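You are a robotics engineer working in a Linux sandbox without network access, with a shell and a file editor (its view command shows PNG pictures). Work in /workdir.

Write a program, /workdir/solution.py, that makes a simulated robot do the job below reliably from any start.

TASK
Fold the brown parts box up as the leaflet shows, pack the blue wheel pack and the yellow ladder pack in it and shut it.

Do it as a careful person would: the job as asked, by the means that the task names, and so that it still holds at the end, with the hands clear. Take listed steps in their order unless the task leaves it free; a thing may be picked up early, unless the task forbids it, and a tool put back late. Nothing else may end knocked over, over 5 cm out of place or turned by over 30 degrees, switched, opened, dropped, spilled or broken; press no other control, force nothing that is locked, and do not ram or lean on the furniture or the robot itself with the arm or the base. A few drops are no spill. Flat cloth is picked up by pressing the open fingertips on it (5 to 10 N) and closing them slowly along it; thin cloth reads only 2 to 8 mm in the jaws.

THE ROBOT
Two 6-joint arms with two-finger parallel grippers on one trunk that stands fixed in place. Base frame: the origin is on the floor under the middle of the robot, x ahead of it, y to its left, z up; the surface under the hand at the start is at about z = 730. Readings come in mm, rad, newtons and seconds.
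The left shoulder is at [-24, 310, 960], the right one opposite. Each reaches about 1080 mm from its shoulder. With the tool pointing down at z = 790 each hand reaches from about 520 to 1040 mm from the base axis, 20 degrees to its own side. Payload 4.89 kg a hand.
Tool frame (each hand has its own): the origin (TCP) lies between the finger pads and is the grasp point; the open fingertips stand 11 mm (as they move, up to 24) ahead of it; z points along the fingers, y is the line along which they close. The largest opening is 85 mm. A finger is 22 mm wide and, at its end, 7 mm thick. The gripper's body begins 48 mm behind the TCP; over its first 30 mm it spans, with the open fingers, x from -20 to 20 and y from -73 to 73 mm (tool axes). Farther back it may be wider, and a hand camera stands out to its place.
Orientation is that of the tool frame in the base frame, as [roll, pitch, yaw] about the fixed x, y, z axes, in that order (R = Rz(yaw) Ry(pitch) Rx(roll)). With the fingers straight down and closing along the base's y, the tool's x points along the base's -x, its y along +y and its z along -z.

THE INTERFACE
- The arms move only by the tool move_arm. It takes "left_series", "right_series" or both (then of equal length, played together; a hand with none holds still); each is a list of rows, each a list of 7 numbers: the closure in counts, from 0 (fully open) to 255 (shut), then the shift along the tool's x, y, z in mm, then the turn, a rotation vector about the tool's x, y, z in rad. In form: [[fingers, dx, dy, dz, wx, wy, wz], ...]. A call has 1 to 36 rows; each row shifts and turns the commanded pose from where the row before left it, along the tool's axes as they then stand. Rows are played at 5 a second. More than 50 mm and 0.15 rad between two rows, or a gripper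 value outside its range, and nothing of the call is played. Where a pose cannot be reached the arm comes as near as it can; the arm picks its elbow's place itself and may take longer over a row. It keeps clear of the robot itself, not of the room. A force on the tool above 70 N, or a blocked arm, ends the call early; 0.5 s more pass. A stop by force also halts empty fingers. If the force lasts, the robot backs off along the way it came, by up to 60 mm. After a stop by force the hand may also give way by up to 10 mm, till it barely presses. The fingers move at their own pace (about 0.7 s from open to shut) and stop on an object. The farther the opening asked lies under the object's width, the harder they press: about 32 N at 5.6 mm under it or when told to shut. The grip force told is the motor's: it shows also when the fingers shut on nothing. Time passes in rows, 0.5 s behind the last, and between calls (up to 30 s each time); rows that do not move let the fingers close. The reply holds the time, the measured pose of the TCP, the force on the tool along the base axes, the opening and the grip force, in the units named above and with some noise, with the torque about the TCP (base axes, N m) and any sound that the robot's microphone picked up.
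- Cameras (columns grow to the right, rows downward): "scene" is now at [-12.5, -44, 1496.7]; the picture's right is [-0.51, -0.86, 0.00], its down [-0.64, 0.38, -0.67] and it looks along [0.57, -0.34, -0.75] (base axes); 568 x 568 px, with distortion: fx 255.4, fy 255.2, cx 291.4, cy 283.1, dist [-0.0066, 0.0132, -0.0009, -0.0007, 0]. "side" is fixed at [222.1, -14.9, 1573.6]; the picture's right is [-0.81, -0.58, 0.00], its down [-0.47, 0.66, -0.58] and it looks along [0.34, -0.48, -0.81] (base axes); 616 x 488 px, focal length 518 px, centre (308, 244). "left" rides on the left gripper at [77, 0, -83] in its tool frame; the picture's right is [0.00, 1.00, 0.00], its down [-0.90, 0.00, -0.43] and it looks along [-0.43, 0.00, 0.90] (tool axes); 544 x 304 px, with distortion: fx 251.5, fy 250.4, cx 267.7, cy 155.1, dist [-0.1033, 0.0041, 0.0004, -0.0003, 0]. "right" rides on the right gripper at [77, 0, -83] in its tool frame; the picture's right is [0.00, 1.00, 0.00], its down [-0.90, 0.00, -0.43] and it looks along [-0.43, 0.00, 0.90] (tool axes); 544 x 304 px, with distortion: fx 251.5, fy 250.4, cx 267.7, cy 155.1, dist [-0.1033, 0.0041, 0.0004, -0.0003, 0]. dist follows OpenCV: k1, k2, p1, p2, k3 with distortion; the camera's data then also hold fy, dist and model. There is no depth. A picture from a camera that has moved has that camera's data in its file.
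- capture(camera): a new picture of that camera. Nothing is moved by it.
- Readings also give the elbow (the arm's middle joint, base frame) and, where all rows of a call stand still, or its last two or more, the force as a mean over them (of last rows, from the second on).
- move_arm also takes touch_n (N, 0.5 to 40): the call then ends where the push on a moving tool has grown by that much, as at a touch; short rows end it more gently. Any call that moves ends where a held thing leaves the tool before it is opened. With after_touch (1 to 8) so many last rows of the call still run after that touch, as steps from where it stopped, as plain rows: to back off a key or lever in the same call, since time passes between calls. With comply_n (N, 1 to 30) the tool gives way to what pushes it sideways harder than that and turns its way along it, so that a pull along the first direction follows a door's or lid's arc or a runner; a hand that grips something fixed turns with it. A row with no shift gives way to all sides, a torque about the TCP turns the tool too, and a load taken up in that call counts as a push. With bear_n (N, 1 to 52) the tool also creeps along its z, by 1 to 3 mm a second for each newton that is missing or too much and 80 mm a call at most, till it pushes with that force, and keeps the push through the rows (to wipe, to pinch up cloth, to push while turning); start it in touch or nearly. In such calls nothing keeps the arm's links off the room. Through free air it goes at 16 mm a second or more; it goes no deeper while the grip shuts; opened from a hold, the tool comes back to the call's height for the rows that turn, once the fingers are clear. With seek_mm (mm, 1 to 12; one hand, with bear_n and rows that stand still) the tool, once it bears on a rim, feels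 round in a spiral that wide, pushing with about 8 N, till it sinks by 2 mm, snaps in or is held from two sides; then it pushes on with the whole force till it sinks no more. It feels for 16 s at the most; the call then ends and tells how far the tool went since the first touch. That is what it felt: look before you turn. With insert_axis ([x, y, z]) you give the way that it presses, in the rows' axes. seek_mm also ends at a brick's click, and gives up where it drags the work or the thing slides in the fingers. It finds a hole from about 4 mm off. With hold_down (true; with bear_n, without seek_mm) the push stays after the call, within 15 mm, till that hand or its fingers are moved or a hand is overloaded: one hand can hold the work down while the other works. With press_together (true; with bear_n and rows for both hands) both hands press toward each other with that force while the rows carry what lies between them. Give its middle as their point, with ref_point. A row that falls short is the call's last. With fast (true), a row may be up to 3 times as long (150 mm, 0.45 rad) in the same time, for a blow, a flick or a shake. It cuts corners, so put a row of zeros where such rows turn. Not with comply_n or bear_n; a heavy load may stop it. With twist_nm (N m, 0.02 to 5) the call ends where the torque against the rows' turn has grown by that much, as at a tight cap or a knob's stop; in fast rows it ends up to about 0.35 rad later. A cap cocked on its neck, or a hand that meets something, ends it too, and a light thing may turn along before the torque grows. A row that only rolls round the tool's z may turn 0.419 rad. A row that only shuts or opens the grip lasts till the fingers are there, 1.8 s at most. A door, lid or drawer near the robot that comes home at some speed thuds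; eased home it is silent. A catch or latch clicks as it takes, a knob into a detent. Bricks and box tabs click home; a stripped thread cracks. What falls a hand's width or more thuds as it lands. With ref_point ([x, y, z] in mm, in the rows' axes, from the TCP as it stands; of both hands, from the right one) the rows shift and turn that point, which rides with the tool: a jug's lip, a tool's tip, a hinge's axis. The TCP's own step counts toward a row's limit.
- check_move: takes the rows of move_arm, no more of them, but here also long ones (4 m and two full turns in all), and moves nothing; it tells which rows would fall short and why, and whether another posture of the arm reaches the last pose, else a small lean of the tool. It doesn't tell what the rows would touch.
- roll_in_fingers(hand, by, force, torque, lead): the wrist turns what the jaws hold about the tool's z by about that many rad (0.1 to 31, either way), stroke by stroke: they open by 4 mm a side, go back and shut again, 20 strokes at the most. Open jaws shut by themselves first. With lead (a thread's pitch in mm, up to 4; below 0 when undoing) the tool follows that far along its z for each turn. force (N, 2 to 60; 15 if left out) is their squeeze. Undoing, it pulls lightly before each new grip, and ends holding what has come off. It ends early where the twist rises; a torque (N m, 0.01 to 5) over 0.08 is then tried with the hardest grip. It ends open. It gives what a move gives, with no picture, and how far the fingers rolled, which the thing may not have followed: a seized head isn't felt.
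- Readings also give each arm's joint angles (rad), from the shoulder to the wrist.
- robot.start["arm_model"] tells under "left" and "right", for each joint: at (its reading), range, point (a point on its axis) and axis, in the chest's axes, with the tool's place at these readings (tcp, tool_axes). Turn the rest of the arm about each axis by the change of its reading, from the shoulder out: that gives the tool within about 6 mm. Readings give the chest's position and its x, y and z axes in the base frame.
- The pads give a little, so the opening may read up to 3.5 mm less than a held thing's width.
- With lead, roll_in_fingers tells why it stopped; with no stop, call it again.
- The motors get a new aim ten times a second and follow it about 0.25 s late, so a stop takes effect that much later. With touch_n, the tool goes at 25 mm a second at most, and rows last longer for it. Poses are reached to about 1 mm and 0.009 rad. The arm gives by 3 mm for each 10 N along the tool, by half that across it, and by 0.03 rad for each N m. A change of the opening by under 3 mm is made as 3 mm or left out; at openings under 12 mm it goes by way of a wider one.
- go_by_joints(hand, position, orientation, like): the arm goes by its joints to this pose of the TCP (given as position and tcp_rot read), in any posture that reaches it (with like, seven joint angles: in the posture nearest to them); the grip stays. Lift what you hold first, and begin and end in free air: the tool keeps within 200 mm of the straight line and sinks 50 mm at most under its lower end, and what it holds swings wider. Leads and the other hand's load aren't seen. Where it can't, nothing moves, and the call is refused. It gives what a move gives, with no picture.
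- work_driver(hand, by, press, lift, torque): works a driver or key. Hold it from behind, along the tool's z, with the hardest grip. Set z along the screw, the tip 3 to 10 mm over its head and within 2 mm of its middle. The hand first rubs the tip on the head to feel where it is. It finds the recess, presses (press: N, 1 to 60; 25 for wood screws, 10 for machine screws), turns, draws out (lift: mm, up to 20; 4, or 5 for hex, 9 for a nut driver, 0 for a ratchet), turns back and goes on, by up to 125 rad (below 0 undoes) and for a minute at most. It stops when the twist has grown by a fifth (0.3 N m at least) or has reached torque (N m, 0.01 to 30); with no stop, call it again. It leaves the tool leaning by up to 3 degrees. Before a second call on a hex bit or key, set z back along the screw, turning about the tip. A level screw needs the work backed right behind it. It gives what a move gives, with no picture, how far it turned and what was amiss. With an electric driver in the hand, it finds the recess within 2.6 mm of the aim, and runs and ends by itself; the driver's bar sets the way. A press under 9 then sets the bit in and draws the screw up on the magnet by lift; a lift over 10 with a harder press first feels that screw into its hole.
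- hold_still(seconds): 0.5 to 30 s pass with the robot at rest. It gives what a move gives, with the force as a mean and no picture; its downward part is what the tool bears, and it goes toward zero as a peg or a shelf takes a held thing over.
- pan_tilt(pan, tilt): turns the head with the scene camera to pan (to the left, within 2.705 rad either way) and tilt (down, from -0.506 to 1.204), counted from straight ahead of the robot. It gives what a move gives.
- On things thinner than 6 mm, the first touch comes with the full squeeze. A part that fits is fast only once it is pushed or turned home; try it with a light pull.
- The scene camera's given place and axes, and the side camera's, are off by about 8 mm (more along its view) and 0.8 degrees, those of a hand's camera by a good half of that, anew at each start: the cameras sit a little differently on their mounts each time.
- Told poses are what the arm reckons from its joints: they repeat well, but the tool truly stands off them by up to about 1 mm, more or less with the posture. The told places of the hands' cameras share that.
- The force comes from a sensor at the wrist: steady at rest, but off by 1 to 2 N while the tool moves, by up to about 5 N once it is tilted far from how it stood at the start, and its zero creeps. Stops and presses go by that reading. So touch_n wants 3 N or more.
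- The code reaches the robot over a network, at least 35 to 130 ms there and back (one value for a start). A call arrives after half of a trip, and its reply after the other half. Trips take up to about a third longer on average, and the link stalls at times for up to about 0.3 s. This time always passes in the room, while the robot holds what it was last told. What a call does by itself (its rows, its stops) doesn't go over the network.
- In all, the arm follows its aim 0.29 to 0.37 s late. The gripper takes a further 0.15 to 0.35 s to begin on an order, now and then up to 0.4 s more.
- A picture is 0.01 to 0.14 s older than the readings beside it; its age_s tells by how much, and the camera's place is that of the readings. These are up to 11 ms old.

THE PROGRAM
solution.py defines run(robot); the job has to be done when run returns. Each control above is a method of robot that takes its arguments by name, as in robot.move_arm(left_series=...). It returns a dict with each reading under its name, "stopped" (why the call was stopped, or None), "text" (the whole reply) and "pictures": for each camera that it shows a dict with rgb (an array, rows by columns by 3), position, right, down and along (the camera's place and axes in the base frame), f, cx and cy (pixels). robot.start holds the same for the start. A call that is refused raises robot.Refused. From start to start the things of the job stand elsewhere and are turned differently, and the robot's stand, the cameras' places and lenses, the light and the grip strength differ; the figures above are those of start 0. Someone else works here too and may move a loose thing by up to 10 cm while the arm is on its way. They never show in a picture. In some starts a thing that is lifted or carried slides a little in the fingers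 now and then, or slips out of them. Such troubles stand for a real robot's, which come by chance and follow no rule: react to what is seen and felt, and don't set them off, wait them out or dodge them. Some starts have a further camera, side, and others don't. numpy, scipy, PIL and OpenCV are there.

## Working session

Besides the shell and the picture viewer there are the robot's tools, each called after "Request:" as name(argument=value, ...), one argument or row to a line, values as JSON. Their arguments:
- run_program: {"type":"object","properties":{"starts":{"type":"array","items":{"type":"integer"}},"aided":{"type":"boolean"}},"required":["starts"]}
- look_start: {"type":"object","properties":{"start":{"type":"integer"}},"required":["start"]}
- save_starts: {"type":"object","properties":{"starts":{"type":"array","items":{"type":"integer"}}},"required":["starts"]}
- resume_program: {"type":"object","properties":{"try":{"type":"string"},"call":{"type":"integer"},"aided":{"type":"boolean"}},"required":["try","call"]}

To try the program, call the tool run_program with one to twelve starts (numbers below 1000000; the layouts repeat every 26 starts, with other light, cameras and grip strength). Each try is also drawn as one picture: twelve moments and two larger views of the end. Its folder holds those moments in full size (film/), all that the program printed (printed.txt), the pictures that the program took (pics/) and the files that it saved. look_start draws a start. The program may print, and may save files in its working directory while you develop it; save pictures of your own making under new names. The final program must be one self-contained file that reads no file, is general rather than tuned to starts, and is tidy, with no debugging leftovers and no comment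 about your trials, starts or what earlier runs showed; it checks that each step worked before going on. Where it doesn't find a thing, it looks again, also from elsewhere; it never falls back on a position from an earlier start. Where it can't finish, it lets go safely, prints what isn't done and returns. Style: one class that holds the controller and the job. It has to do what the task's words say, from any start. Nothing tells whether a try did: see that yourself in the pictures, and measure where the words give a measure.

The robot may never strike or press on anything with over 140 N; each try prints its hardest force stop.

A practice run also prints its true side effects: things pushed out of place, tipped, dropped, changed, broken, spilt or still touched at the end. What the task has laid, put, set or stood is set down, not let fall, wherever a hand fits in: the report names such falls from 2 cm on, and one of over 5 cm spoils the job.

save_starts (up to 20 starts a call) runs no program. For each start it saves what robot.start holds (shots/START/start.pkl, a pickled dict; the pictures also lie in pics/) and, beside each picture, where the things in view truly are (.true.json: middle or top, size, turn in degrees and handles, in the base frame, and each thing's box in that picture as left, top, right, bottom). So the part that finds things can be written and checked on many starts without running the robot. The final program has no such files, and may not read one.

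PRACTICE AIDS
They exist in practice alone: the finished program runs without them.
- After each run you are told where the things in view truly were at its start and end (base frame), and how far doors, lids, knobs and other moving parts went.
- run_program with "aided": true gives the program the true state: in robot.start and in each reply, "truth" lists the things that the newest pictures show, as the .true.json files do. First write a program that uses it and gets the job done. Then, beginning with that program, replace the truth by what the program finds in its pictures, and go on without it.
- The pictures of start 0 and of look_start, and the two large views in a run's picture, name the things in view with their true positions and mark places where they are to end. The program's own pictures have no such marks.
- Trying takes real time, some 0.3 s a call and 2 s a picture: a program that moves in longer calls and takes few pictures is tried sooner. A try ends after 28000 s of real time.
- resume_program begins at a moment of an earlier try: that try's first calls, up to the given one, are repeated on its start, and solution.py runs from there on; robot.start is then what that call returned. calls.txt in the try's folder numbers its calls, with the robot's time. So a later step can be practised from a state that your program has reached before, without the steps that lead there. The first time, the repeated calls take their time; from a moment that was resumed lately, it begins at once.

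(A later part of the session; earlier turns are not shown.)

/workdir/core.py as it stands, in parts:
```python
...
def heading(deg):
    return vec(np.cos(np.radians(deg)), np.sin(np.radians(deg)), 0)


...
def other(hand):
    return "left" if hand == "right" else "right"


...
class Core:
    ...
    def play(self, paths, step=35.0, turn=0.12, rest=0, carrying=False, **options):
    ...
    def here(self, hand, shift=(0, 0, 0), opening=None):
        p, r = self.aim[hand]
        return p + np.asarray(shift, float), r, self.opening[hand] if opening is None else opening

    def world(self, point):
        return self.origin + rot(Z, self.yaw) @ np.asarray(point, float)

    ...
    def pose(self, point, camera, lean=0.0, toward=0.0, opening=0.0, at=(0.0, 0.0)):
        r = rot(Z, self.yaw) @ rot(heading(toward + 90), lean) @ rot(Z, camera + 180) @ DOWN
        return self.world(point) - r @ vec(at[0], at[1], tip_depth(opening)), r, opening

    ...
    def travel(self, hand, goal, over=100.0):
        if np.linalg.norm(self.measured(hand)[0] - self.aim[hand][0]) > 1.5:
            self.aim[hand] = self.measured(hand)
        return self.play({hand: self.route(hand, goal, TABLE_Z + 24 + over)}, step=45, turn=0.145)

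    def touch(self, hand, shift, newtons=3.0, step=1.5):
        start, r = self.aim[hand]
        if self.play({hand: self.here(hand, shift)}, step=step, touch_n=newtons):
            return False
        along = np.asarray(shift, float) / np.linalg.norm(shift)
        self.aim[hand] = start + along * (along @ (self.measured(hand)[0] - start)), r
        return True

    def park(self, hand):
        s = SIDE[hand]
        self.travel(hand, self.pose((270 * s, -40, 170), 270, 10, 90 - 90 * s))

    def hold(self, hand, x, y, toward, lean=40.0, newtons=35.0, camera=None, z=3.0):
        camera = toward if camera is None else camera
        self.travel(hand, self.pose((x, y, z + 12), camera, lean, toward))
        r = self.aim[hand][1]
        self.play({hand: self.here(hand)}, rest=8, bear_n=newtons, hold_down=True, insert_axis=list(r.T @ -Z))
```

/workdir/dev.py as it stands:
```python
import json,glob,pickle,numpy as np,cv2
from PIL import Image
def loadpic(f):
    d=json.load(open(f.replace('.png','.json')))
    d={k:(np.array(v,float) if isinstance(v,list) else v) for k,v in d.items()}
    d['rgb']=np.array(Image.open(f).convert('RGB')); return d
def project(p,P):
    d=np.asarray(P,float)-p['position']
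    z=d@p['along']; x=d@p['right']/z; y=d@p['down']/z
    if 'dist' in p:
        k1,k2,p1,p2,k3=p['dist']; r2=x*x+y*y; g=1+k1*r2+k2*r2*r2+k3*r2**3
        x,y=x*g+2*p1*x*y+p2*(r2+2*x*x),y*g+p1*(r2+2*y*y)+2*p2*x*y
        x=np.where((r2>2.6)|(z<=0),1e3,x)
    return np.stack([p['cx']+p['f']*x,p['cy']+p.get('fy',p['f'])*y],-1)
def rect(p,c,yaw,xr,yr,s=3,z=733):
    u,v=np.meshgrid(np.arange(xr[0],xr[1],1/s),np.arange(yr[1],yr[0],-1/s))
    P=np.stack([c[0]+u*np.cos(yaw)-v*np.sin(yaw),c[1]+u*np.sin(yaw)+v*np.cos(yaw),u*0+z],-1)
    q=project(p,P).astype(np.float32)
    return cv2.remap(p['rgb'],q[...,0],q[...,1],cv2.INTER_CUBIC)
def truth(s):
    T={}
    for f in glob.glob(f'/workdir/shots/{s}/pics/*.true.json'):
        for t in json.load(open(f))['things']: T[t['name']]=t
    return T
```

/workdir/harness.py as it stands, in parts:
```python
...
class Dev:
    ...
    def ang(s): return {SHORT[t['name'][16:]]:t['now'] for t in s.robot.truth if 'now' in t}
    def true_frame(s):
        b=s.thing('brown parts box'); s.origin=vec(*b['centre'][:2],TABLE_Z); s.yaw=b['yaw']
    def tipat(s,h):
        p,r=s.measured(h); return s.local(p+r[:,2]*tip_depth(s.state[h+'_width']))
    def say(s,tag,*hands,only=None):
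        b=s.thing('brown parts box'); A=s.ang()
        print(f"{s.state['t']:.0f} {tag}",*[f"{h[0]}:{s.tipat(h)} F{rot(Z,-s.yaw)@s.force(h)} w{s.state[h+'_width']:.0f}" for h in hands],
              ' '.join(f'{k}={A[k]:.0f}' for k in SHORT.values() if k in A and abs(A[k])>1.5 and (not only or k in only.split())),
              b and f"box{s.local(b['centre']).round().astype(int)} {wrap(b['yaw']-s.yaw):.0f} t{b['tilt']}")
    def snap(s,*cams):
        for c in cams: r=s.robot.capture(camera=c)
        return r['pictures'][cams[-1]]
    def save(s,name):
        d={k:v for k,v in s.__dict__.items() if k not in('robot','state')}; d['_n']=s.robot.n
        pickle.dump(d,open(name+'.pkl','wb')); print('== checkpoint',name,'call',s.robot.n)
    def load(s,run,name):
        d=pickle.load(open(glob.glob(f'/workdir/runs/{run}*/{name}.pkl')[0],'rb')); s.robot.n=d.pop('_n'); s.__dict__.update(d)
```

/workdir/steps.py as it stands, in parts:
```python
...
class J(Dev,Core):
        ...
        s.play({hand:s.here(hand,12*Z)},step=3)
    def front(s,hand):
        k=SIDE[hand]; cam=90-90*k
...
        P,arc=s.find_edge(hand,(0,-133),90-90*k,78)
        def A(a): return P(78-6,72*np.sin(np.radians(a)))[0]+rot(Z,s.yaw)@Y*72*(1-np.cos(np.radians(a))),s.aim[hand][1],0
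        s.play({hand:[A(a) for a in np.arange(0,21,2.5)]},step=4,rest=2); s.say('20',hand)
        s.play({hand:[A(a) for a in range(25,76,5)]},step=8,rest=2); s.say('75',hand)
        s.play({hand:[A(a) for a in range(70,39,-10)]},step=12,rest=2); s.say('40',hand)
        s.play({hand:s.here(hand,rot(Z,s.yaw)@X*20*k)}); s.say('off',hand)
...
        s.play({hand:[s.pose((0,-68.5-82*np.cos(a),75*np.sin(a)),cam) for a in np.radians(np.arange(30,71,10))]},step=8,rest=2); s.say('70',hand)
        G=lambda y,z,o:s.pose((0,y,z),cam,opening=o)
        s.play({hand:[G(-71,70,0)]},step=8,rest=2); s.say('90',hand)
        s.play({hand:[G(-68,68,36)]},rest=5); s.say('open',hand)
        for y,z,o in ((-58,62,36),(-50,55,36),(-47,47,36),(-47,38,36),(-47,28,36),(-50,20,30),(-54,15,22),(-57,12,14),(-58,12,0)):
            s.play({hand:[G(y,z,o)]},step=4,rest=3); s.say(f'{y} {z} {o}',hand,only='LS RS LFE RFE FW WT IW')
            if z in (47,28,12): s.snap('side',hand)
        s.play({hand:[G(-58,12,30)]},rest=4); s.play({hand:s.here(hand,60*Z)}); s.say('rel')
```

Request:
resume_program(
  try="012_start9",
  call=59,
  aided=true,
)

```text
start 9: the program ran to its end; ended at 223 s after 38 calls; force stops 0; side effects: none; picture: runs/015_start9/film.png
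truly, at the start (base frame, mm): brown parts box middle [703.0, 110.0, 731.0], turned -96.0 degrees; blue wheel pack middle [961.0, -131.0, 747.0], turned -23.0 degrees; brown parts box inside top [705.0, 110.0, 733.0], turned -96.0 degrees; yellow ladder pack middle [927.0, -214.0, 747.0], turned -23.0 degrees; brown parts box left front ear middle [629.0, 222.0, 731.0], turned to -0.0 degrees (shut 90.0, open 0.0); brown parts box left side middle [714.0, 213.0, 731.0], turned to 0.0 degrees (shut 90.0, open 0.0); brown parts box left back ear middle [796.0, 204.0, 731.0], turned to 0.0 degrees (shut 90.0, open 0.0); brown parts box front wall middle [620.0, 119.0, 731.0], turned to -0.0 degrees (shut 90.0, open 0.0); brown parts box wall top middle [596.0, 122.0, 731.0], turned to -0.0 degrees (shut 90.0, open 0.0); brown parts box inner wall middle [571.0, 124.0, 731.0], turned to 0.0 degrees (shut 90.0, open 0.0); spares project board middle [944.0, -172.0, 734.0], turned -23.0 degrees; brown parts box right side middle [693.0, 8.0, 731.0], turned to 0.0 degrees (shut 90.0, open 0.0); brown parts box right back ear middle [775.0, 0.0, 731.0], turned to 0.0 degrees (shut 90.0, open 0.0); brown parts box back wall middle [786.0, 102.0, 731.0], turned to -0.0 degrees (shut 90.0, open 0.0); brown parts box left lid wing middle [876.0, 186.0, 731.0], turned to 0.0 degrees (shut 90.0, open 0.0); brown parts box right front ear middle [608.0, 17.0, 731.0], turned to -0.0 degrees (shut 90.0, open 0.0)
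truly, at the end (base frame, mm): brown parts box middle [614.0, 153.0, 732.0], turned -77.0 degrees; blue wheel pack middle [961.0, -131.0, 747.0], turned -23.0 degrees; brown parts box inside top [616.0, 153.0, 733.0], turned -77.0 degrees; yellow ladder pack middle [927.0, -214.0, 747.0], turned -23.0 degrees; brown parts box left side middle [594.0, 239.0, 752.0], turned to 70.9 degrees (shut 90.0, open 0.0); brown parts box right side middle [634.0, 67.0, 752.0], turned to 70.8 degrees (shut 90.0, open 0.0); brown parts box left front ear middle [536.0, 200.0, 760.0], turned to 74.1 degrees (shut 90.0, open 0.0); brown parts box right front ear middle [565.0, 76.0, 760.0], turned to 74.6 degrees (shut 90.0, open 0.0); brown parts box right back ear middle [715.0, 85.0, 752.0], turned to -0.8 degrees (shut 90.0, open 0.0); brown parts box left back ear middle [674.0, 258.0, 752.0], turned to -0.8 degrees (shut 90.0, open 0.0); brown parts box front wall middle [533.0, 134.0, 732.0], turned to -0.0 degrees (shut 90.0, open 0.0); brown parts box right lid wing middle [795.0, 100.0, 732.0], turned to 0.2 degrees (shut 90.0, open 0.0); brown parts box wall top middle [509.0, 128.0, 732.0], turned to 0.9 degrees (shut 90.0, open 0.0); brown parts box inner wall middle [485.0, 123.0, 732.0], turned to -0.5 degrees (shut 90.0, open 0.0); brown parts box left lid wing middle [753.0, 281.0, 732.0], turned to 0.1 degrees (shut 90.0, open 0.0); spares project board middle [944.0, -172.0, 734.0], turned -23.0 degrees
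truly, parts that move: brown parts box left front ear turns from 90 (shut) to 0 (open) degrees: -0 at the start, -0 to 74.2 on the way, 74.1 at the end; brown parts box left side turns from 90 (shut) to 0 (open) degrees: 0 at the start, 0 to 71 on the way, 70.9 at the end; brown parts box left back ear turns from 90 (shut) to 0 (open) degrees: 0 at the start, -0.9 to 0 on the way, -0.8 at the end; brown parts box front wall turns from 90 (shut) to 0 (open) degrees: -0 at the start, -0.1 to 0.1 on the way, -0 at the end; brown parts box wall top turns from 90 (shut) to 0 (open) degrees: -0 at the start, -0 to 1 on the way, 0.9 at the end; brown parts box inner wall turns from 90 (shut) to 0 (open) degrees: 0 at the start, -0.5 to 0.1 on the way, -0.5 at the end; brown parts box right side turns from 90 (shut) to 0 (open) degrees: 0 at the start, 0 to 70.9 on the way, 70.8 at the end; brown parts box right back ear turns from 90 (shut) to 0 (open) degrees: 0 at the start, -0.8 to 0 on the way, -0.8 at the end
edge -6.2 -0.3
176 20 r:[  72.7 -128.9   24.4] F[ 0.3 -0.1 -0.5] w0 LS=71 RS=71 LFE=74 RFE=75 box[-3  1  1] -3 t0
179 75 r:[ 73.9 -79.8  69.2] F[ 0.3 -0.2  0. ] w0 LS=71 RS=71 LFE=74 RFE=75 box[-3  1  1] -3 t0
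181 40 r:[  72.6 -116.    45.7] F[0.4 0.1 0.3] w0 LS=71 RS=71 LFE=74 RFE=75 box[-3  1  1] -3 t0
182 off r:[  92.8 -116.1   45.6] F[ 0.3  0.  -0.2] w0 LS=71 RS=71 LFE=74 RFE=75 box[-3  1  1] -3 t0
== checkpoint frontup call 71
190 70 r:[ -0.7 -96.3  70.5] F[ 0.3 -0.3 -0.3] w0 LS=71 RS=71 LFE=74 RFE=75 box[-2  1  1] -3 t0
192 90 r:[ -0.4 -70.6  70.3] F[ 0.3 -0.4 -0. ] w0 LS=71 RS=71 LFE=74 RFE=75 box[-2  1  1] -3 t0
194 open r:[ -0.4 -67.8  68.3] F[ 0.3 -0.   0.1] w36 LS=71 RS=71 LFE=74 RFE=75 box[-2  1  1] -3 t0
196 -58 62 36 r:[ -0.5 -57.6  62.6] F[ 0.4 -0.3 -0.1] w36 LS=71 RS=71 LFE=74 RFE=75 box[-2  1  1] -3 t0
198 -50 55 36 r:[ -0.9 -49.8  55.2] F[ 0.3 -0.1  0.2] w36 LS=71 RS=71 LFE=74 RFE=75 box[-2  1  1] -3 t0
200 -47 47 36 r:[ -0.4 -47.5  47.2] F[ 0.3 -0.2  0.1] w36 LS=71 RS=71 LFE=74 RFE=75 box[-2  1  1] -3 t0
202 -47 38 36 r:[ -0.6 -47.1  38.4] F[0.3 0.2 0.2] w36 LS=71 RS=71 LFE=74 RFE=75 box[-2  1  1] -3 t0
204 -47 28 36 r:[ -0.7 -46.9  28.4] F[0.4 0.1 0.1] w36 LS=71 RS=71 LFE=74 RFE=75 box[-2  1  1] -3 t0
206 -50 20 30 r:[ -1.  -49.8  20.5] F[0.5 0.1 0.2] w31 LS=71 RS=71 LFE=74 RFE=75 box[-2  1  1] -3 t0
207 -54 15 22 r:[ -0.9 -54.   15.6] F[0.5 0.1 0.2] w22 LS=71 RS=71 LFE=74 RFE=75 box[-2  1  1] -3 t0
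209 -57 12 14 r:[ -1.  -56.7  12.2] F[0.7 0.4 0.1] w15 LS=71 RS=71 LFE=74 RFE=75 box[-2  1  1] -3 t0
211 -58 12 0 r:[ -1.3 -57.6  12.4] F[0.6 0.3 0.3] w0 LS=71 RS=71 LFE=74 RFE=75 box[-2  1  1] -3 t0
214 rel LS=71 RS=71 LFE=74 RFE=75 box[-2  1  1] -3 t0
223 end LS=71 RS=71 LFE=74 RFE=75 box[-2  1  2] -3 t0
== checkpoint front call 97
```

```bash
cd /workdir; sed -i 's/s.hold(other(hand),-k\*35,35,90+50\*k,30)/s.hold(other(hand),-k*10,-35,90+50*k,30,40)/' steps.py
python - <<'EOF'
s=open('/workdir/steps.py').read()
s=s.replace("s.travel(hand,s.pose((0,-165,30),cam)); s.save('frontup')","s.travel(hand,s.pose((0,-175,30),cam)); s.hold(other(hand),-k*35,35,90+50*k,30); s.save('frontup')\n        if s.ang()['FW']<15: return")
open('/workdir/steps.py','w').write(s)
EOF
```

```text
(no output)
```

Request:
resume_program(
  try="012_start9",
  call=59,
  aided=true,
)

```text
start 9: the program ran to its end; ended at 199 s after 18 calls; force stops 0; side effects: none; picture: runs/016_start9/film.png
truly, at the start (base frame, mm): brown parts box middle [703.0, 110.0, 731.0], turned -96.0 degrees; blue wheel pack middle [961.0, -131.0, 747.0], turned -23.0 degrees; brown parts box inside top [705.0, 110.0, 733.0], turned -96.0 degrees; yellow ladder pack middle [927.0, -214.0, 747.0], turned -23.0 degrees; brown parts box left front ear middle [629.0, 222.0, 731.0], turned to -0.0 degrees (shut 90.0, open 0.0); brown parts box left side middle [714.0, 213.0, 731.0], turned to 0.0 degrees (shut 90.0, open 0.0); brown parts box left back ear middle [796.0, 204.0, 731.0], turned to 0.0 degrees (shut 90.0, open 0.0); brown parts box front wall middle [620.0, 119.0, 731.0], turned to -0.0 degrees (shut 90.0, open 0.0); brown parts box wall top middle [596.0, 122.0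, 731.0], turned to -0.0 degrees (shut 90.0, open 0.0); brown parts box inner wall middle [571.0, 124.0, 731.0], turned to 0.0 degrees (shut 90.0, open 0.0); spares project board middle [944.0, -172.0, 734.0], turned -23.0 degrees; brown parts box right side middle [693.0, 8.0, 731.0], turned to 0.0 degrees (shut 90.0, open 0.0); brown parts box right back ear middle [775.0, 0.0, 731.0], turned to 0.0 degrees (shut 90.0, open 0.0); brown parts box back wall middle [786.0, 102.0, 731.0], turned to -0.0 degrees (shut 90.0, open 0.0); brown parts box left lid wing middle [876.0, 186.0, 731.0], turned to 0.0 degrees (shut 90.0, open 0.0); brown parts box right front ear middle [608.0, 17.0, 731.0], turned to -0.0 degrees (shut 90.0, open 0.0)
truly, at the end (base frame, mm): brown parts box middle [616.0, 151.0, 731.0], turned -75.0 degrees; blue wheel pack middle [961.0, -131.0, 747.0], turned -23.0 degrees; brown parts box inside top [618.0, 152.0, 733.0], turned -75.0 degrees; yellow ladder pack middle [927.0, -214.0, 747.0], turned -23.0 degrees; brown parts box left side middle [593.0, 237.0, 752.0], turned to 70.9 degrees (shut 90.0, open 0.0); brown parts box right side middle [639.0, 66.0, 752.0], turned to 70.8 degrees (shut 90.0, open 0.0); brown parts box left front ear middle [536.0, 196.0, 760.0], turned to 74.1 degrees (shut 90.0, open 0.0); brown parts box right front ear middle [569.0, 73.0, 760.0], turned to 74.6 degrees (shut 90.0, open 0.0); brown parts box left back ear middle [672.0, 259.0, 752.0], turned to -0.9 degrees (shut 90.0, open 0.0); brown parts box right back ear middle [719.0, 87.0, 752.0], turned to -0.8 degrees (shut 90.0, open 0.0); brown parts box front wall middle [535.0, 130.0, 732.0], turned to 0.9 degrees (shut 90.0, open 0.0); brown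 parts box right lid wing middle [798.0, 104.0, 732.0], turned to 0.2 degrees (shut 90.0, open 0.0); brown parts box left lid wing middle [750.0, 284.0, 732.0], turned to 0.1 degrees (shut 90.0, open 0.0); brown parts box wall top middle [511.0, 123.0, 732.0], turned to -0.7 degrees (shut 90.0, open 0.0); brown parts box inner wall middle [488.0, 117.0, 732.0], turned to -0.6 degrees (shut 90.0, open 0.0); spares project board middle [944.0, -172.0, 734.0], turned -23.0 degrees
truly, parts that move: brown parts box left front ear turns from 90 (shut) to 0 (open) degrees: -0 at the start, -0 to 74.2 on the way, 74.1 at the end; brown parts box left side turns from 90 (shut) to 0 (open) degrees: 0 at the start, 0 to 71 on the way, 70.9 at the end; brown parts box left back ear turns from 90 (shut) to 0 (open) degrees: 0 at the start, -0.9 to 0 on the way, -0.9 at the end; brown parts box front wall turns from 90 (shut) to 0 (open) degrees: -0 at the start, -0 to 1 on the way, 0.9 at the end; brown parts box wall top turns from 90 (shut) to 0 (open) degrees: -0 at the start, -0.7 to -0 on the way, -0.7 at the end; brown parts box inner wall turns from 90 (shut) to 0 (open) degrees: 0 at the start, -0.6 to 0 on the way, -0.6 at the end; brown parts box right side turns from 90 (shut) to 0 (open) degrees: 0 at the start, 0 to 70.9 on the way, 70.8 at the end; brown parts box right back ear turns from 90 (shut) to 0 (open) degrees: 0 at the start, -0.8 to 0 on the way, -0.8 at the end
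edge -1.9 -0.4
175 20 r:[  77.3 -128.7   24.7] F[ 0.4 -0.2 -0.4] w0 LS=71 RS=71 LFE=74 RFE=75 box[0 1 1] -1 t0
178 75 r:[ 77.8 -80.   69.1] F[ 0.3 -0.2 -0. ] w0 LS=71 RS=71 LFE=74 RFE=75 box[0 1 1] -1 t0
181 40 r:[  77.6 -116.6   46.1] F[0.6 0.3 0.2] w0 LS=71 RS=71 LFE=74 RFE=75 box[0 1 1] -1 t0
182 off r:[  97.4 -116.1   46. ] F[0.2 0.  0. ] w0 LS=71 RS=71 LFE=74 RFE=75 box[0 1 1] -1 t0
== checkpoint frontup call 73
199 end LS=71 RS=71 LFE=74 RFE=75 box[1 2 1] -1 t0
== checkpoint front call 77
```

```bash
cd /workdir; cat > solution.py <<'EOF'
import sys; sys.path.insert(0,'/workdir')
from steps import *
def run(robot):
    s=J(robot); s.load('012','ears'); s.snap('side','scene')
    hand='right';k=1
    s.hold(other(hand),-k*10,-35,90+50*k,30,40)
    for y,cam,x in ((-133,270-4.3,78),(-92,270,82)):
        P=lambda d,z,dy=0:s.pose((d,y+dy,z),cam,at=(0,-7*np.sign(heading(cam-90)@X)))
        s.travel(hand,P(x+8,6)); s.touch(hand,-10*Z); s.touch(hand,rot(Z,s.yaw)@X*-18,9,1)
        t=s.tipat(hand); s.say('edge',hand,only='FW WT IW'); d=t[0]-7
        for dd,z in ((3,0),(6,0),(6,1),(6,2),(6,3),(6,4),(6,6),(6,9),(6,14)):
            s.play({hand:P(d-dd,t[2]+z,z*z/2/(-y-61.5))},step=2,rest=2); s.say(f'{dd} {z}',hand,only='FW WT IW')
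        s.snap(hand)
        s.play({hand:s.here(hand,rot(Z,s.yaw)@X*20)})
EOF
```

```text
(no output)
```

Request:
resume_program(
  try="012_start9",
  call=59,
  aided=true,
)

```text
start 9: the program ran to its end; ended at 207 s after 32 calls; force stops 0; side effects: spares box is still touched; picture: runs/017_start9/film.png
truly, at the start (base frame, mm): brown parts box middle [703.0, 110.0, 731.0], turned -96.0 degrees; blue wheel pack middle [961.0, -131.0, 747.0], turned -23.0 degrees; brown parts box inside top [705.0, 110.0, 733.0], turned -96.0 degrees; yellow ladder pack middle [927.0, -214.0, 747.0], turned -23.0 degrees; brown parts box left front ear middle [629.0, 222.0, 731.0], turned to -0.0 degrees (shut 90.0, open 0.0); brown parts box left side middle [714.0, 213.0, 731.0], turned to 0.0 degrees (shut 90.0, open 0.0); brown parts box left back ear middle [796.0, 204.0, 731.0], turned to 0.0 degrees (shut 90.0, open 0.0); brown parts box front wall middle [620.0, 119.0, 731.0], turned to -0.0 degrees (shut 90.0, open 0.0); brown parts box wall top middle [596.0, 122.0, 731.0], turned to -0.0 degrees (shut 90.0, open 0.0); brown parts box inner wall middle [571.0, 124.0, 731.0], turned to 0.0 degrees (shut 90.0, open 0.0); spares project board middle [944.0, -172.0, 734.0], turned -23.0 degrees; brown parts box right side middle [693.0, 8.0, 731.0], turned to 0.0 degrees (shut 90.0, open 0.0); brown parts box right back ear middle [775.0, 0.0, 731.0], turned to 0.0 degrees (shut 90.0, open 0.0); brown parts box back wall middle [786.0, 102.0, 731.0], turned to -0.0 degrees (shut 90.0, open 0.0); brown parts box left lid wing middle [876.0, 186.0, 731.0], turned to 0.0 degrees (shut 90.0, open 0.0); brown parts box right front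 ear middle [608.0, 17.0, 731.0], turned to -0.0 degrees (shut 90.0, open 0.0)
truly, at the end (base frame, mm): brown parts box middle [615.0, 152.0, 731.0], turned -76.0 degrees; blue wheel pack middle [961.0, -131.0, 747.0], turned -23.0 degrees; brown parts box inside top [617.0, 152.0, 733.0], turned -76.0 degrees; yellow ladder pack middle [927.0, -214.0, 747.0], turned -23.0 degrees; brown parts box right front ear middle [568.0, 74.0, 760.0], turned to 74.6 degrees (shut 90.0, open 0.0); brown parts box left front ear middle [536.0, 197.0, 760.0], turned to 74.1 degrees (shut 90.0, open 0.0); brown parts box front wall middle [535.0, 131.0, 731.0], turned to 0.0 degrees (shut 90.0, open 0.0); brown parts box left side middle [594.0, 237.0, 752.0], turned to 70.9 degrees (shut 90.0, open 0.0); brown parts box wall top middle [511.0, 125.0, 732.0], turned to 0.2 degrees (shut 90.0, open 0.0); brown parts box right side middle [637.0, 66.0, 752.0], turned to 70.8 degrees (shut 90.0, open 0.0); brown parts box inner wall middle [487.0, 119.0, 732.0], turned to -0.1 degrees (shut 90.0, open 0.0); brown parts box back wall middle [696.0, 172.0, 731.0], turned to 0.1 degrees (shut 90.0, open 0.0); brown parts box left back ear middle [674.0, 258.0, 752.0], turned to -0.8 degrees (shut 90.0, open 0.0); brown parts box right back ear middle [717.0, 86.0, 752.0], turned to -0.8 degrees (shut 90.0, open 0.0); brown parts box lid middle [772.0, 191.0, 732.0], turned to -0.1 degrees (shut 90.0, open 0.0); brown parts box left lid wing middle [751.0, 282.0, 732.0], turned to 0.1 degrees (shut 90.0, open 0.0)
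truly, parts that move: brown parts box left front ear turns from 90 (shut) to 0 (open) degrees: -0 at the start, -0 to 74.2 on the way, 74.1 at the end; brown parts box left side turns from 90 (shut) to 0 (open) degrees: 0 at the start, 0 to 71 on the way, 70.9 at the end; brown parts box left back ear turns from 90 (shut) to 0 (open) degrees: 0 at the start, -0.9 to 0 on the way, -0.8 at the end; brown parts box front wall turns from 90 (shut) to 0 (open) degrees: -0 at the start, -0 to 3 on the way, 0 at the end; brown parts box wall top turns from 90 (shut) to 0 (open) degrees: -0 at the start, -0.8 to 0.2 on the way, 0.2 at the end; brown parts box inner wall turns from 90 (shut) to 0 (open) degrees: 0 at the start, -1.9 to 0 on the way, -0.1 at the end; brown parts box right side turns from 90 (shut) to 0 (open) degrees: 0 at the start, 0 to 70.9 on the way, 70.8 at the end; brown parts box right back ear turns from 90 (shut) to 0 (open) degrees: 0 at the start, -0.8 to 0 on the way, -0.8 at the end
171 edge r:[  83.  -134.    -0.4] F[ 1.9 -1.3  1.1] w0  box[0 0 1] 0 t0
172 3 0 r:[  82.2 -133.8   -0.2] F[ 8.  -1.1  1.9] w0  box[0 0 1] -1 t0
174 6 0 r:[  80.7 -133.8   -0.3] F[13.9 -2.4  2.7] w0  box[0 1 1] -1 t0
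175 6 1 r:[  80.6 -133.9   -0.3] F[12.1 -1.2  0.3] w0  box[0 1 1] -1 t0
177 6 2 r:[  80.4 -134.     0.7] F[11.6 -0.7 -1.1] w0  box[0 1 1] -1 t0
178 6 3 r:[  80.1 -134.2    1.1] F[11.5 -0.7 -1.2] w0  box[0 1 1] -1 t0
180 6 4 r:[  79.9 -133.9    2.4] F[11.5 -0.5 -1.7] w0 FW=3 IW=-2 box[0 1 1] -1 t0
181 6 6 r:[  76.2 -133.2    6. ] F[ 6.6 -1.5 -1.5] w0  box[0 1 1] -1 t0
183 6 9 r:[  76.3 -133.1    8.6] F[ 0.6  0.  -0.2] w0  box[0 1 1] -1 t0
184 6 14 r:[  76.5 -132.4   14. ] F[ 0.4 -0.2 -0.5] w0  box[0 1 1] -1 t0
193 edge r:[ 87.5 -92.   -0.4] F[ 3.4 -0.9  2.2] w0  box[0 1 1] -1 t0
194 3 0 r:[ 86.7 -92.1  -0.3] F[ 8.   1.2 -0.2] w0  box[0 1 1] -1 t0
196 6 0 r:[ 86.  -92.1  -0.1] F[14.9 -0.5  0.7] w0  box[0 1 1] -1 t0
197 6 1 r:[ 86.  -92.3  -0.1] F[14.4  0.5 -1.3] w0  box[0 1 1] -1 t0
199 6 2 r:[ 85.8 -92.4  -0.1] F[14.   0.3 -1.5] w0  box[0 1 1] -2 t0
200 6 3 r:[ 85.6 -92.5   0.1] F[13.8  1.1 -3.6] w0  box[-1  1  1] -2 t0
201 6 4 r:[ 85.3 -92.4   1.1] F[12.9 -1.3 -4.3] w0 FW=3 box[-1  1  1] -2 t0
203 6 6 r:[ 80.1 -91.5   5.5] F[ 0.7 -0.1 -0.1] w0  box[-1  1  1] -2 t0
204 6 9 r:[ 80.1 -90.6   9.2] F[ 0.6 -0.  -0.4] w0  box[-1  1  1] -2 t0
206 6 14 r:[ 80.2 -88.5  13.7] F[ 0.4 -0.1 -0.2] w0  box[-1  1  1] -2 t0
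```

```bash
cd /workdir; python - <<'EOF'
s=open('steps.py').read()
a=s.index("    def front(s,hand):"); b=s.index("        s.play({hand:[s.pose((0,-68.5-82")
s=s[:a]+'''    def turned(s,pose,point,axis,deg):
        r=rot(rot(Z,s.yaw)@axis,deg); c=s.world(point)
        return c+r@(pose[0]-c),r@pose[1],pose[2]
    def pitch(s,hand,end,deg,side=71):
        k=SIDE[hand]
        def G(opening,up=0):
            g=s.pose((81.5*k,35*end,11+up),270,opening=0)
            g=s.turned((g[0],g[1],opening),(81.5*k,35*end,25),X,15*end)
            return s.turned(g,(81.5*k,0,1.5),Y,k*(90-side))
        s.travel(hand,G(30,45)); s.play({hand:G(30)},step=15); s.play({hand:G(0)},rest=5); s.say('grip',hand)
        T=lambda a:s.turned(G(0),(0,61.5*end,1.5),X,-end*a)
        for a in np.linspace(0,deg,4)[1:]:
            s.play({hand:[T(b) for b in np.linspace(a-deg/3,a,5)]},rest=2); s.say(f'pitch {a}',hand)
        s.snap('side','scene')
        s.play({hand:[T(b) for b in np.linspace(deg,0,10)]},rest=2); s.say('back',hand)
        s.play({hand:G(30)},rest=3); s.play({hand:G(30,45)}); s.say('off')
    def front(s,hand):
        k=SIDE[hand]; cam=90-90*k
        s.hold(other(hand),-k*35,35,90+50*k,30)
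        s.travel(hand,s.pose((0,-165,8),cam))
        s.play({hand:[s.pose((0,-68.5-82*np.cos(a),75*np.sin(a)-10),cam) for a in np.radians([15,22])]},step=8,rest=2); s.say('22',hand)
'''+s[b:]
s=s.replace("75*np.sin(a)),cam) for a in np.radians(np.arange(30,71,10))","80*np.sin(a)-12),cam) for a in np.radians(np.arange(30,71,10))")
open('steps.py','w').write(s)
EOF
cat > solution.py <<'EOF'
import sys; sys.path.insert(0,'/workdir')
from steps import *
def run(robot):
    j=J(robot); j.load('012','ears'); j.snap('side','scene')
    j.pitch('left',-1,51); j.true_frame(); j.save('pitched')
    if j.ang()['FW']<12: return
    j.front('right'); j.park('right'); j.park('left'); j.snap('side','scene'); j.say('end'); j.true_frame(); j.save('front')
EOF
```

```text
(no output)
```

Request:
resume_program(
  try="012_start9",
  call=59,
  aided=true,
)

```text
start 9: the program ran to its end; ended at 233 s after 44 calls; force stops 0; side effects: none; picture: runs/018_start9/film.png
truly, at the start (base frame, mm): brown parts box middle [703.0, 110.0, 731.0], turned -96.0 degrees; blue wheel pack middle [961.0, -131.0, 747.0], turned -23.0 degrees; brown parts box inside top [705.0, 110.0, 733.0], turned -96.0 degrees; yellow ladder pack middle [927.0, -214.0, 747.0], turned -23.0 degrees; brown parts box left front ear middle [629.0, 222.0, 731.0], turned to -0.0 degrees (shut 90.0, open 0.0); brown parts box left side middle [714.0, 213.0, 731.0], turned to 0.0 degrees (shut 90.0, open 0.0); brown parts box left back ear middle [796.0, 204.0, 731.0], turned to 0.0 degrees (shut 90.0, open 0.0); brown parts box front wall middle [620.0, 119.0, 731.0], turned to -0.0 degrees (shut 90.0, open 0.0); brown parts box wall top middle [596.0, 122.0, 731.0], turned to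 -0.0 degrees (shut 90.0, open 0.0); brown parts box inner wall middle [571.0, 124.0, 731.0], turned to 0.0 degrees (shut 90.0, open 0.0); spares project board middle [944.0, -172.0, 734.0], turned -23.0 degrees; brown parts box right side middle [693.0, 8.0, 731.0], turned to 0.0 degrees (shut 90.0, open 0.0); brown parts box right back ear middle [775.0, 0.0, 731.0], turned to 0.0 degrees (shut 90.0, open 0.0); brown parts box back wall middle [786.0, 102.0, 731.0], turned to -0.0 degrees (shut 90.0, open 0.0); brown parts box left lid wing middle [876.0, 186.0, 731.0], turned to 0.0 degrees (shut 90.0, open 0.0); brown parts box right front ear middle [608.0, 17.0, 731.0], turned to -0.0 degrees (shut 90.0, open 0.0)
truly, at the end (base frame, mm): brown parts box middle [617.0, 152.0, 731.0], turned -74.0 degrees; blue wheel pack middle [961.0, -131.0, 747.0], turned -23.0 degrees; brown parts box inside top [619.0, 152.0, 733.0], turned -74.0 degrees; yellow ladder pack middle [927.0, -214.0, 747.0], turned -23.0 degrees; brown parts box left side middle [592.0, 240.0, 751.0], turned to 62.2 degrees (shut 90.0, open 0.0); brown parts box left front ear middle [541.0, 200.0, 763.0], turned to 85.9 degrees (shut 90.0, open 0.0); brown parts box right side middle [642.0, 64.0, 751.0], turned to 62.1 degrees (shut 90.0, open 0.0); brown parts box right front ear middle [578.0, 70.0, 763.0], turned to 86.0 degrees (shut 90.0, open 0.0); brown parts box left back ear middle [671.0, 263.0, 750.0], turned to -0.8 degrees (shut 90.0, open 0.0); brown parts box right back ear middle [722.0, 86.0, 750.0], turned to -0.8 degrees (shut 90.0, open 0.0); brown parts box inner wall middle [550.0, 132.0, 797.0], turned to 1.5 degrees (shut 90.0, open 0.0); brown parts box wall top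 middle [542.0, 130.0, 774.0], turned to 44.2 degrees (shut 90.0, open 0.0); brown parts box front wall middle [549.0, 132.0, 751.0], turned to 65.0 degrees (shut 90.0, open 0.0); brown parts box left lid wing middle [749.0, 286.0, 732.0], turned to 0.1 degrees (shut 90.0, open 0.0); brown parts box right lid wing middle [800.0, 108.0, 732.0], turned to 0.2 degrees (shut 90.0, open 0.0); brown parts box back wall middle [697.0, 175.0, 732.0], turned to 0.2 degrees (shut 90.0, open 0.0)
truly, parts that move: brown parts box left front ear turns from 90 (shut) to 0 (open) degrees: -0 at the start, -0 to 148.9 on the way, 85.9 at the end; brown parts box left side turns from 90 (shut) to 0 (open) degrees: 0 at the start, 0 to 71 on the way, 62.2 at the end; brown parts box left back ear turns from 90 (shut) to 0 (open) degrees: 0 at the start, -0.9 to 0 on the way, -0.8 at the end; brown parts box front wall turns from 90 (shut) to 0 (open) degrees: -0 at the start, -0 to 113.6 on the way, 65 at the end; brown parts box wall top turns from 90 (shut) to 0 (open) degrees: -0 at the start, -0 to 77.7 on the way, 44.2 at the end; brown parts box inner wall turns from 90 (shut) to 0 (open) degrees: 0 at the start, 0 to 13.4 on the way, 1.5 at the end; brown parts box right side turns from 90 (shut) to 0 (open) degrees: 0 at the start, 0 to 70.9 on the way, 62.1 at the end; brown parts box right back ear turns from 90 (shut) to 0 (open) degrees: 0 at the start, -0.8 to 0 on the way, -0.8 at the end
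162 grip l:[-84.8 -38.8  11.3] F[1.  0.9 0.9] w3 LS=71 RS=71 LFE=74 RFE=75 box[0 0 2] 0 t0
164 pitch 17.0 l:[-84.9 -42.6  18.5] F[0.3 0.9 2.6] w3 LS=71 RS=71 LFE=74 RFE=74 FW=15 box[ 0 -2 20] 0 t16
166 pitch 34.0 l:[-85.  -48.1  24.3] F[2.  1.  3.4] w3 LS=71 RS=71 LFE=74 RFE=74 FW=30 WT=3 box[ 0 -9 37] 0 t33
168 pitch 51.0 l:[-84.9 -55.1  27.8] F[1.3 1.7 3.5] w3 LS=71 RS=71 LFE=74 RFE=74 FW=47 WT=3 box[  0 -22  52] 0 t51
172 back l:[-84.9 -39.   12. ] F[1.  0.4 0.9] w3 LS=71 RS=71 LFE=73 RFE=74 FW=21 box[1 0 2] 0 t0
175 off LS=71 RS=71 LFE=73 RFE=74 FW=21 box[1 0 2] 0 t0
== checkpoint pitched call 72
189 22 r:[  -0.  -148.9   20.8] F[  3.1 -15.8   7.7] w0 LS=71 RS=71 LFE=73 RFE=74 FW=28 WT=4 IW=3 box[-1  4  1] 0 t0
192 70 r:[ -0.1 -96.6  64.1] F[-0.7 -2.  -0.2] w0 LS=68 RS=68 LFE=79 RFE=79 FW=67 WT=8 IW=6 box[-1  4  1] 0 t0
194 90 r:[ -0.5 -71.   69.9] F[ 0.3 -1.7 -0.7] w0 LS=67 RS=67 LFE=87 RFE=87 FW=85 WT=7 IW=6 box[-1  4  1] 0 t0
196 open r:[ -0.  -67.8  68.7] F[-0.2 -2.8  0.1] w36 LS=66 RS=66 LFE=110 RFE=110 FW=98 WT=10 IW=8 box[-1  4  1] 0 t0
198 -58 62 36 r:[ -0.4 -57.6  64.8] F[ 0.5 -2.3  4.2] w37 LS=64 RS=64 LFE=117 RFE=117 FW=100 WT=13 IW=10 box[-1  4  1] 0 t0
200 -50 55 36 r:[ -0.5 -49.   58.6] F[ 0.1 -1.9  5. ] w37 LS=60 RS=60 LFE=128 RFE=128 FW=105 WT=15 IW=11 box[-1  4  1] 0 t0
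202 -47 47 36 r:[  0.2 -45.6  50.6] F[-0.1 -1.2  5.6] w38 LS=58 RS=58 LFE=142 RFE=142 FW=110 WT=15 IW=10 box[-1  4  1] 0 t0
204 -47 38 36 r:[ -0.3 -46.2  41.9] F[ 0.1 -1.3  5.5] w39 LS=55 RS=55 LFE=149 RFE=149 FW=114 WT=12 IW=6 box[-1  4  1] 0 t0
206 -47 28 36 r:[ -0.3 -42.4  37.3] F[ 0.3  5.2 12.7] w42 LS=53 RS=53 LFE=143 RFE=143 FW=112 WT=17 IW=12 box[0 4 1] 0 t0
208 -50 20 30 r:[ -0.7 -47.7  27.7] F[ 1.9  0.7 12.5] w37 LS=56 RS=56 LFE=123 RFE=123 FW=89 WT=57 IW=13 box[0 4 1] 0 t0
210 -54 15 22 r:[ -0.4 -50.1  26.1] F[ 2.   2.5 16.6] w37 LS=57 RS=56 LFE=123 RFE=123 FW=85 WT=63 IW=13 box[0 4 1] 0 t0
212 -57 12 14 r:[ -0.4 -53.1  23.8] F[ 2.3  2.1 16.6] w39 LS=58 RS=58 LFE=124 RFE=124 FW=81 WT=71 IW=13 box[0 4 1] 0 t0
213 -58 12 0 r:[ -0.5 -54.4  23.3] F[ 2.4  1.9 16.2] w39 LS=58 RS=58 LFE=125 RFE=125 FW=79 WT=73 IW=12 box[0 4 1] 0 t0
  ! 222.0 stopped in row 2 (right hand): the held thing left the tool; the commanded pose is now the measured one []
224 rel LS=62 RS=62 LFE=99 RFE=99 FW=85 WT=47 IW=2 box[-1  3  1] 0 t0
233 end LS=62 RS=62 LFE=86 RFE=86 FW=65 WT=44 box[-1  3  1] 0 t0
== checkpoint front call 103
```

```bash
cd /workdir; ls runs/018_start9/pics/*.png; cat mont.py | head -20
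```

```text
runs/018_start9/pics/082_scene.png
runs/018_start9/pics/083_side.png
runs/018_start9/pics/084_scene.png
runs/018_start9/pics/092_side.png
runs/018_start9/pics/093_scene.png
runs/018_start9/pics/109_side.png
runs/018_start9/pics/110_right.png
runs/018_start9/pics/114_side.png
runs/018_start9/pics/115_right.png
runs/018_start9/pics/119_side.png
runs/018_start9/pics/120_right.png
runs/018_start9/pics/122_side.png
runs/018_start9/pics/123_right.png
runs/018_start9/pics/131_side.png
runs/018_start9/pics/132_scene.png
import sys
from PIL import Image, ImageDraw
# usage: mont.py out cols scale files...
out,cols,sc=sys.argv[1],int(sys.argv[2]),float(sys.argv[3]); fs=sys.argv[4:]
ims=[Image.open(f).convert('RGB') for f in fs]
ims=[m.resize((int(m.width*sc),int(m.height*sc)),Image.LANCZOS) for m in ims]
w=max(m.width for m in ims);h=max(m.height for m in ims)
W=Image.new('RGB',(w*cols,h*((len(ims)+cols-1)//cols)))
for i,m in enumerate(ims):
    ImageDraw.Draw(m).text((3,3),fs[i].split('/')[-1],fill=(255,255,0)); W.paste(m,(w*(i%cols),h*(i//cols)))
W.save(out)
```

```bash
cd /workdir; cat > crop.py <<'EOF'
import sys,json,numpy as np
from PIL import Image, ImageDraw
# crop.py run x y z half(px) scale files...: crops round a world point
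from dev import *
import glob
run=glob.glob(f'/workdir/runs/{sys.argv[1]}*')[0]; P=np.array([float(a) for a in sys.argv[2:5]]); half=int(sys.argv[5]); sc=float(sys.argv[6])
ims=[]
for n in sys.argv[7:]:
    f=glob.glob(f'{run}/pics/{n}*.png')[0]; j=json.load(open(f[:-4]+'.json')); d=P-np.array(j['position'])
    u=j['cx']+j['f']*(d@j['right'])/(d@j['along']); v=j['cy']+j['f']*(d@j['down'])/(d@j['along'])
    h=half if 'side' in f or 'scene' in f else 150
    m=Image.open(f).convert('RGB').crop((int(u-h),int(v-h),int(u+h),int(v+h))).resize((int(2*half*sc),)*2,Image.LANCZOS); ImageDraw.Draw(m).text((3,3),f.split('/')[-1],fill=(255,255,0)); ims.append(m)
c=min(len(ims),4); w=ims[0].width; W=Image.new('RGB',(w*c,w*((len(ims)+c-1)//c)))
for i,m in enumerate(ims): W.paste(m,(w*(i%c),w*(i//c)))
W.save('/workdir/m.png')
EOF
python crop.py 018 560 135 780 60 3 109 114 122 131 110 115 123
```

```text
(no output)
```

View /workdir/m.png

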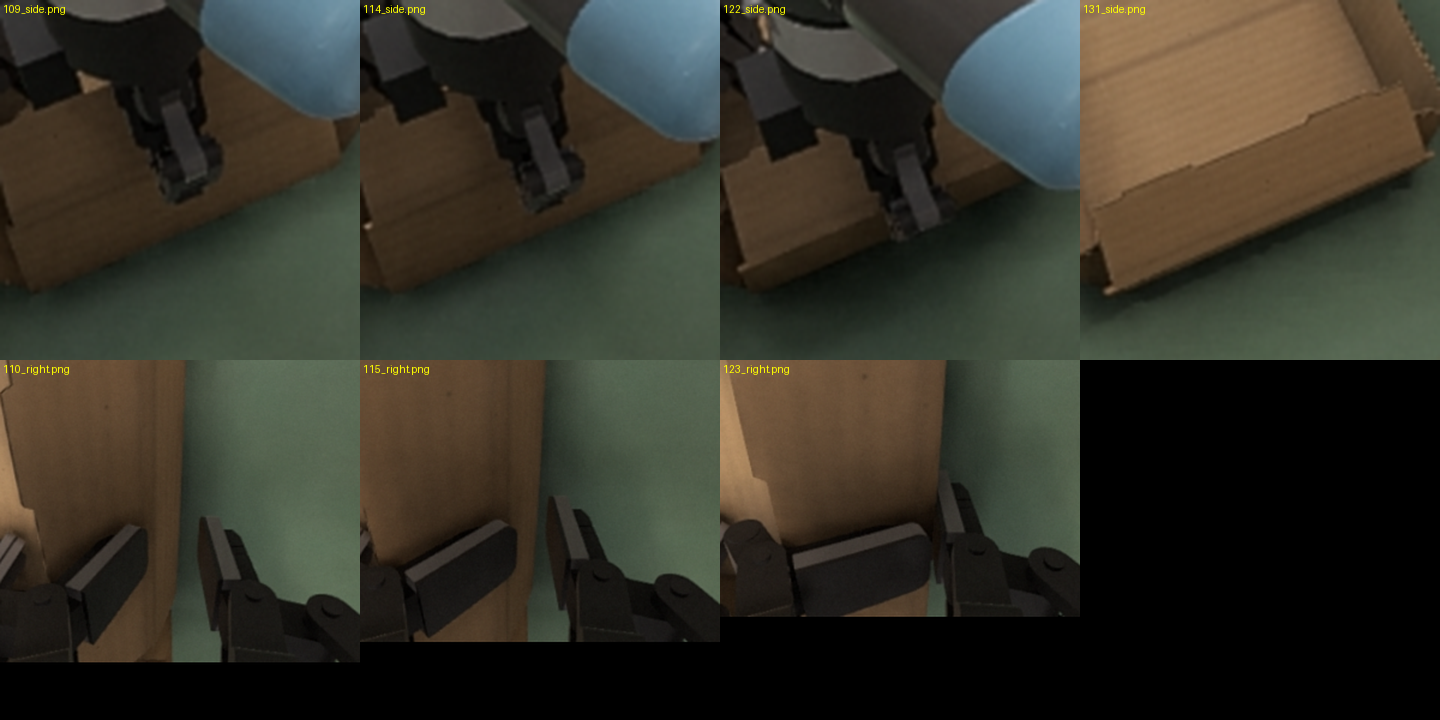

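```bash
cd /workdir
python - <<'EOF'
s=open('steps.py').read()
a=s.index("    def front(s,hand):")
s=s[:a]+'''    def top(s,hand,upto=125):
        k=SIDE[hand]
        C=lambda y,z:s.pose((0,y,z),270,35,270,at=(-9,0))
        s.travel(hand,C(-165,16)); s.play({hand:C(-128,15)},step=8,rest=2); s.say('under',hand)
        s.hold(other(hand),-k*4,-86,90+20*k,35,40,z=12); s.say('held',hand,other(hand),only='FW WT IW')
        for a in (55,80,105,upto):
            s.play({hand:C(-107-30*np.cos(np.radians(a)),4+30*np.sin(np.radians(a)))},step=5,rest=2); s.say(f'{a}',hand,only='FW WT IW')
        s.snap('side')
        s.play({hand:[C(-107,34),C(-150,30)]},step=10,rest=2); s.say('off',only='FW WT IW')
        s.hold(other(hand),-k*35,35,90+50*k,30); s.say('moved')
    def front(s,hand):
        k=SIDE[hand]; cam=90-90*k
        C=lambda y,z:s.pose((0,y,z),270,35,270,at=(-9,0))
        s.play({hand:[C(-130,14),C(-100,14)]},step=6,rest=2); s.say('under',hand)
        for a in (45,70,88):
            s.play({hand:C(-63-35*np.cos(np.radians(a)),1.5+35*np.sin(np.radians(a)))},step=5,rest=2); s.say(f'{a}',hand)
        s.play({hand:[C(-85,30),C(-130,30)]},step=10,rest=2); s.say('off'); s.save('up')
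    def roll(s,hand):
        k=SIDE[hand]; cam=90-90*k
        def V(n,f):
            n,f=vec(0,*n),vec(0,*f); d=f-n
            return s.pose((n+f)/2,cam,np.degrees(np.arctan2(d[2],d[1])),270,opening=np.linalg.norm(d))
        s.travel(hand,V((-125,45),(-72,105)))
        for n,f in (((-95,25),(-45,88)),((-78,28),(-36,80)),((-68,28),(-36,64)),((-66,25),(-32,54)),((-65,22),(-30,46)),((-64,20),(-31,36)),((-63,17),(-34,26)),((-63,15),(-41,19)),((-63,15),(-49,15))):
            s.play({hand:V(n,f)},step=4,turn=.06,rest=3); s.say(f'{n}{f}',hand,only='LS RS LFE RFE FW WT IW')
            if f[1] in (64,46,26): s.snap(hand)
        s.play({hand:s.pose((0,-58,15),cam)},step=4,rest=5); s.say('shut',hand); s.snap(hand)
        s.play({hand:s.pose((0,-58,15),cam,opening=30)},rest=4); s.play({hand:s.here(hand,60*Z)}); s.say('rel')
'''
open('steps.py','w').write(s)
EOF
cat > solution.py <<'EOF'
import sys; sys.path.insert(0,'/workdir')
from steps import *
def run(robot):
    j=J(robot); j.load('018','pitched'); j.snap('side','scene'); j.park('left')
    j.top('right'); j.true_frame()
    j.front('right'); j.roll('right'); j.park('right'); j.park('left'); j.snap('side','scene'); j.say('end'); j.true_frame(); j.save('front')
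EOF
```

```text
(no output)
```

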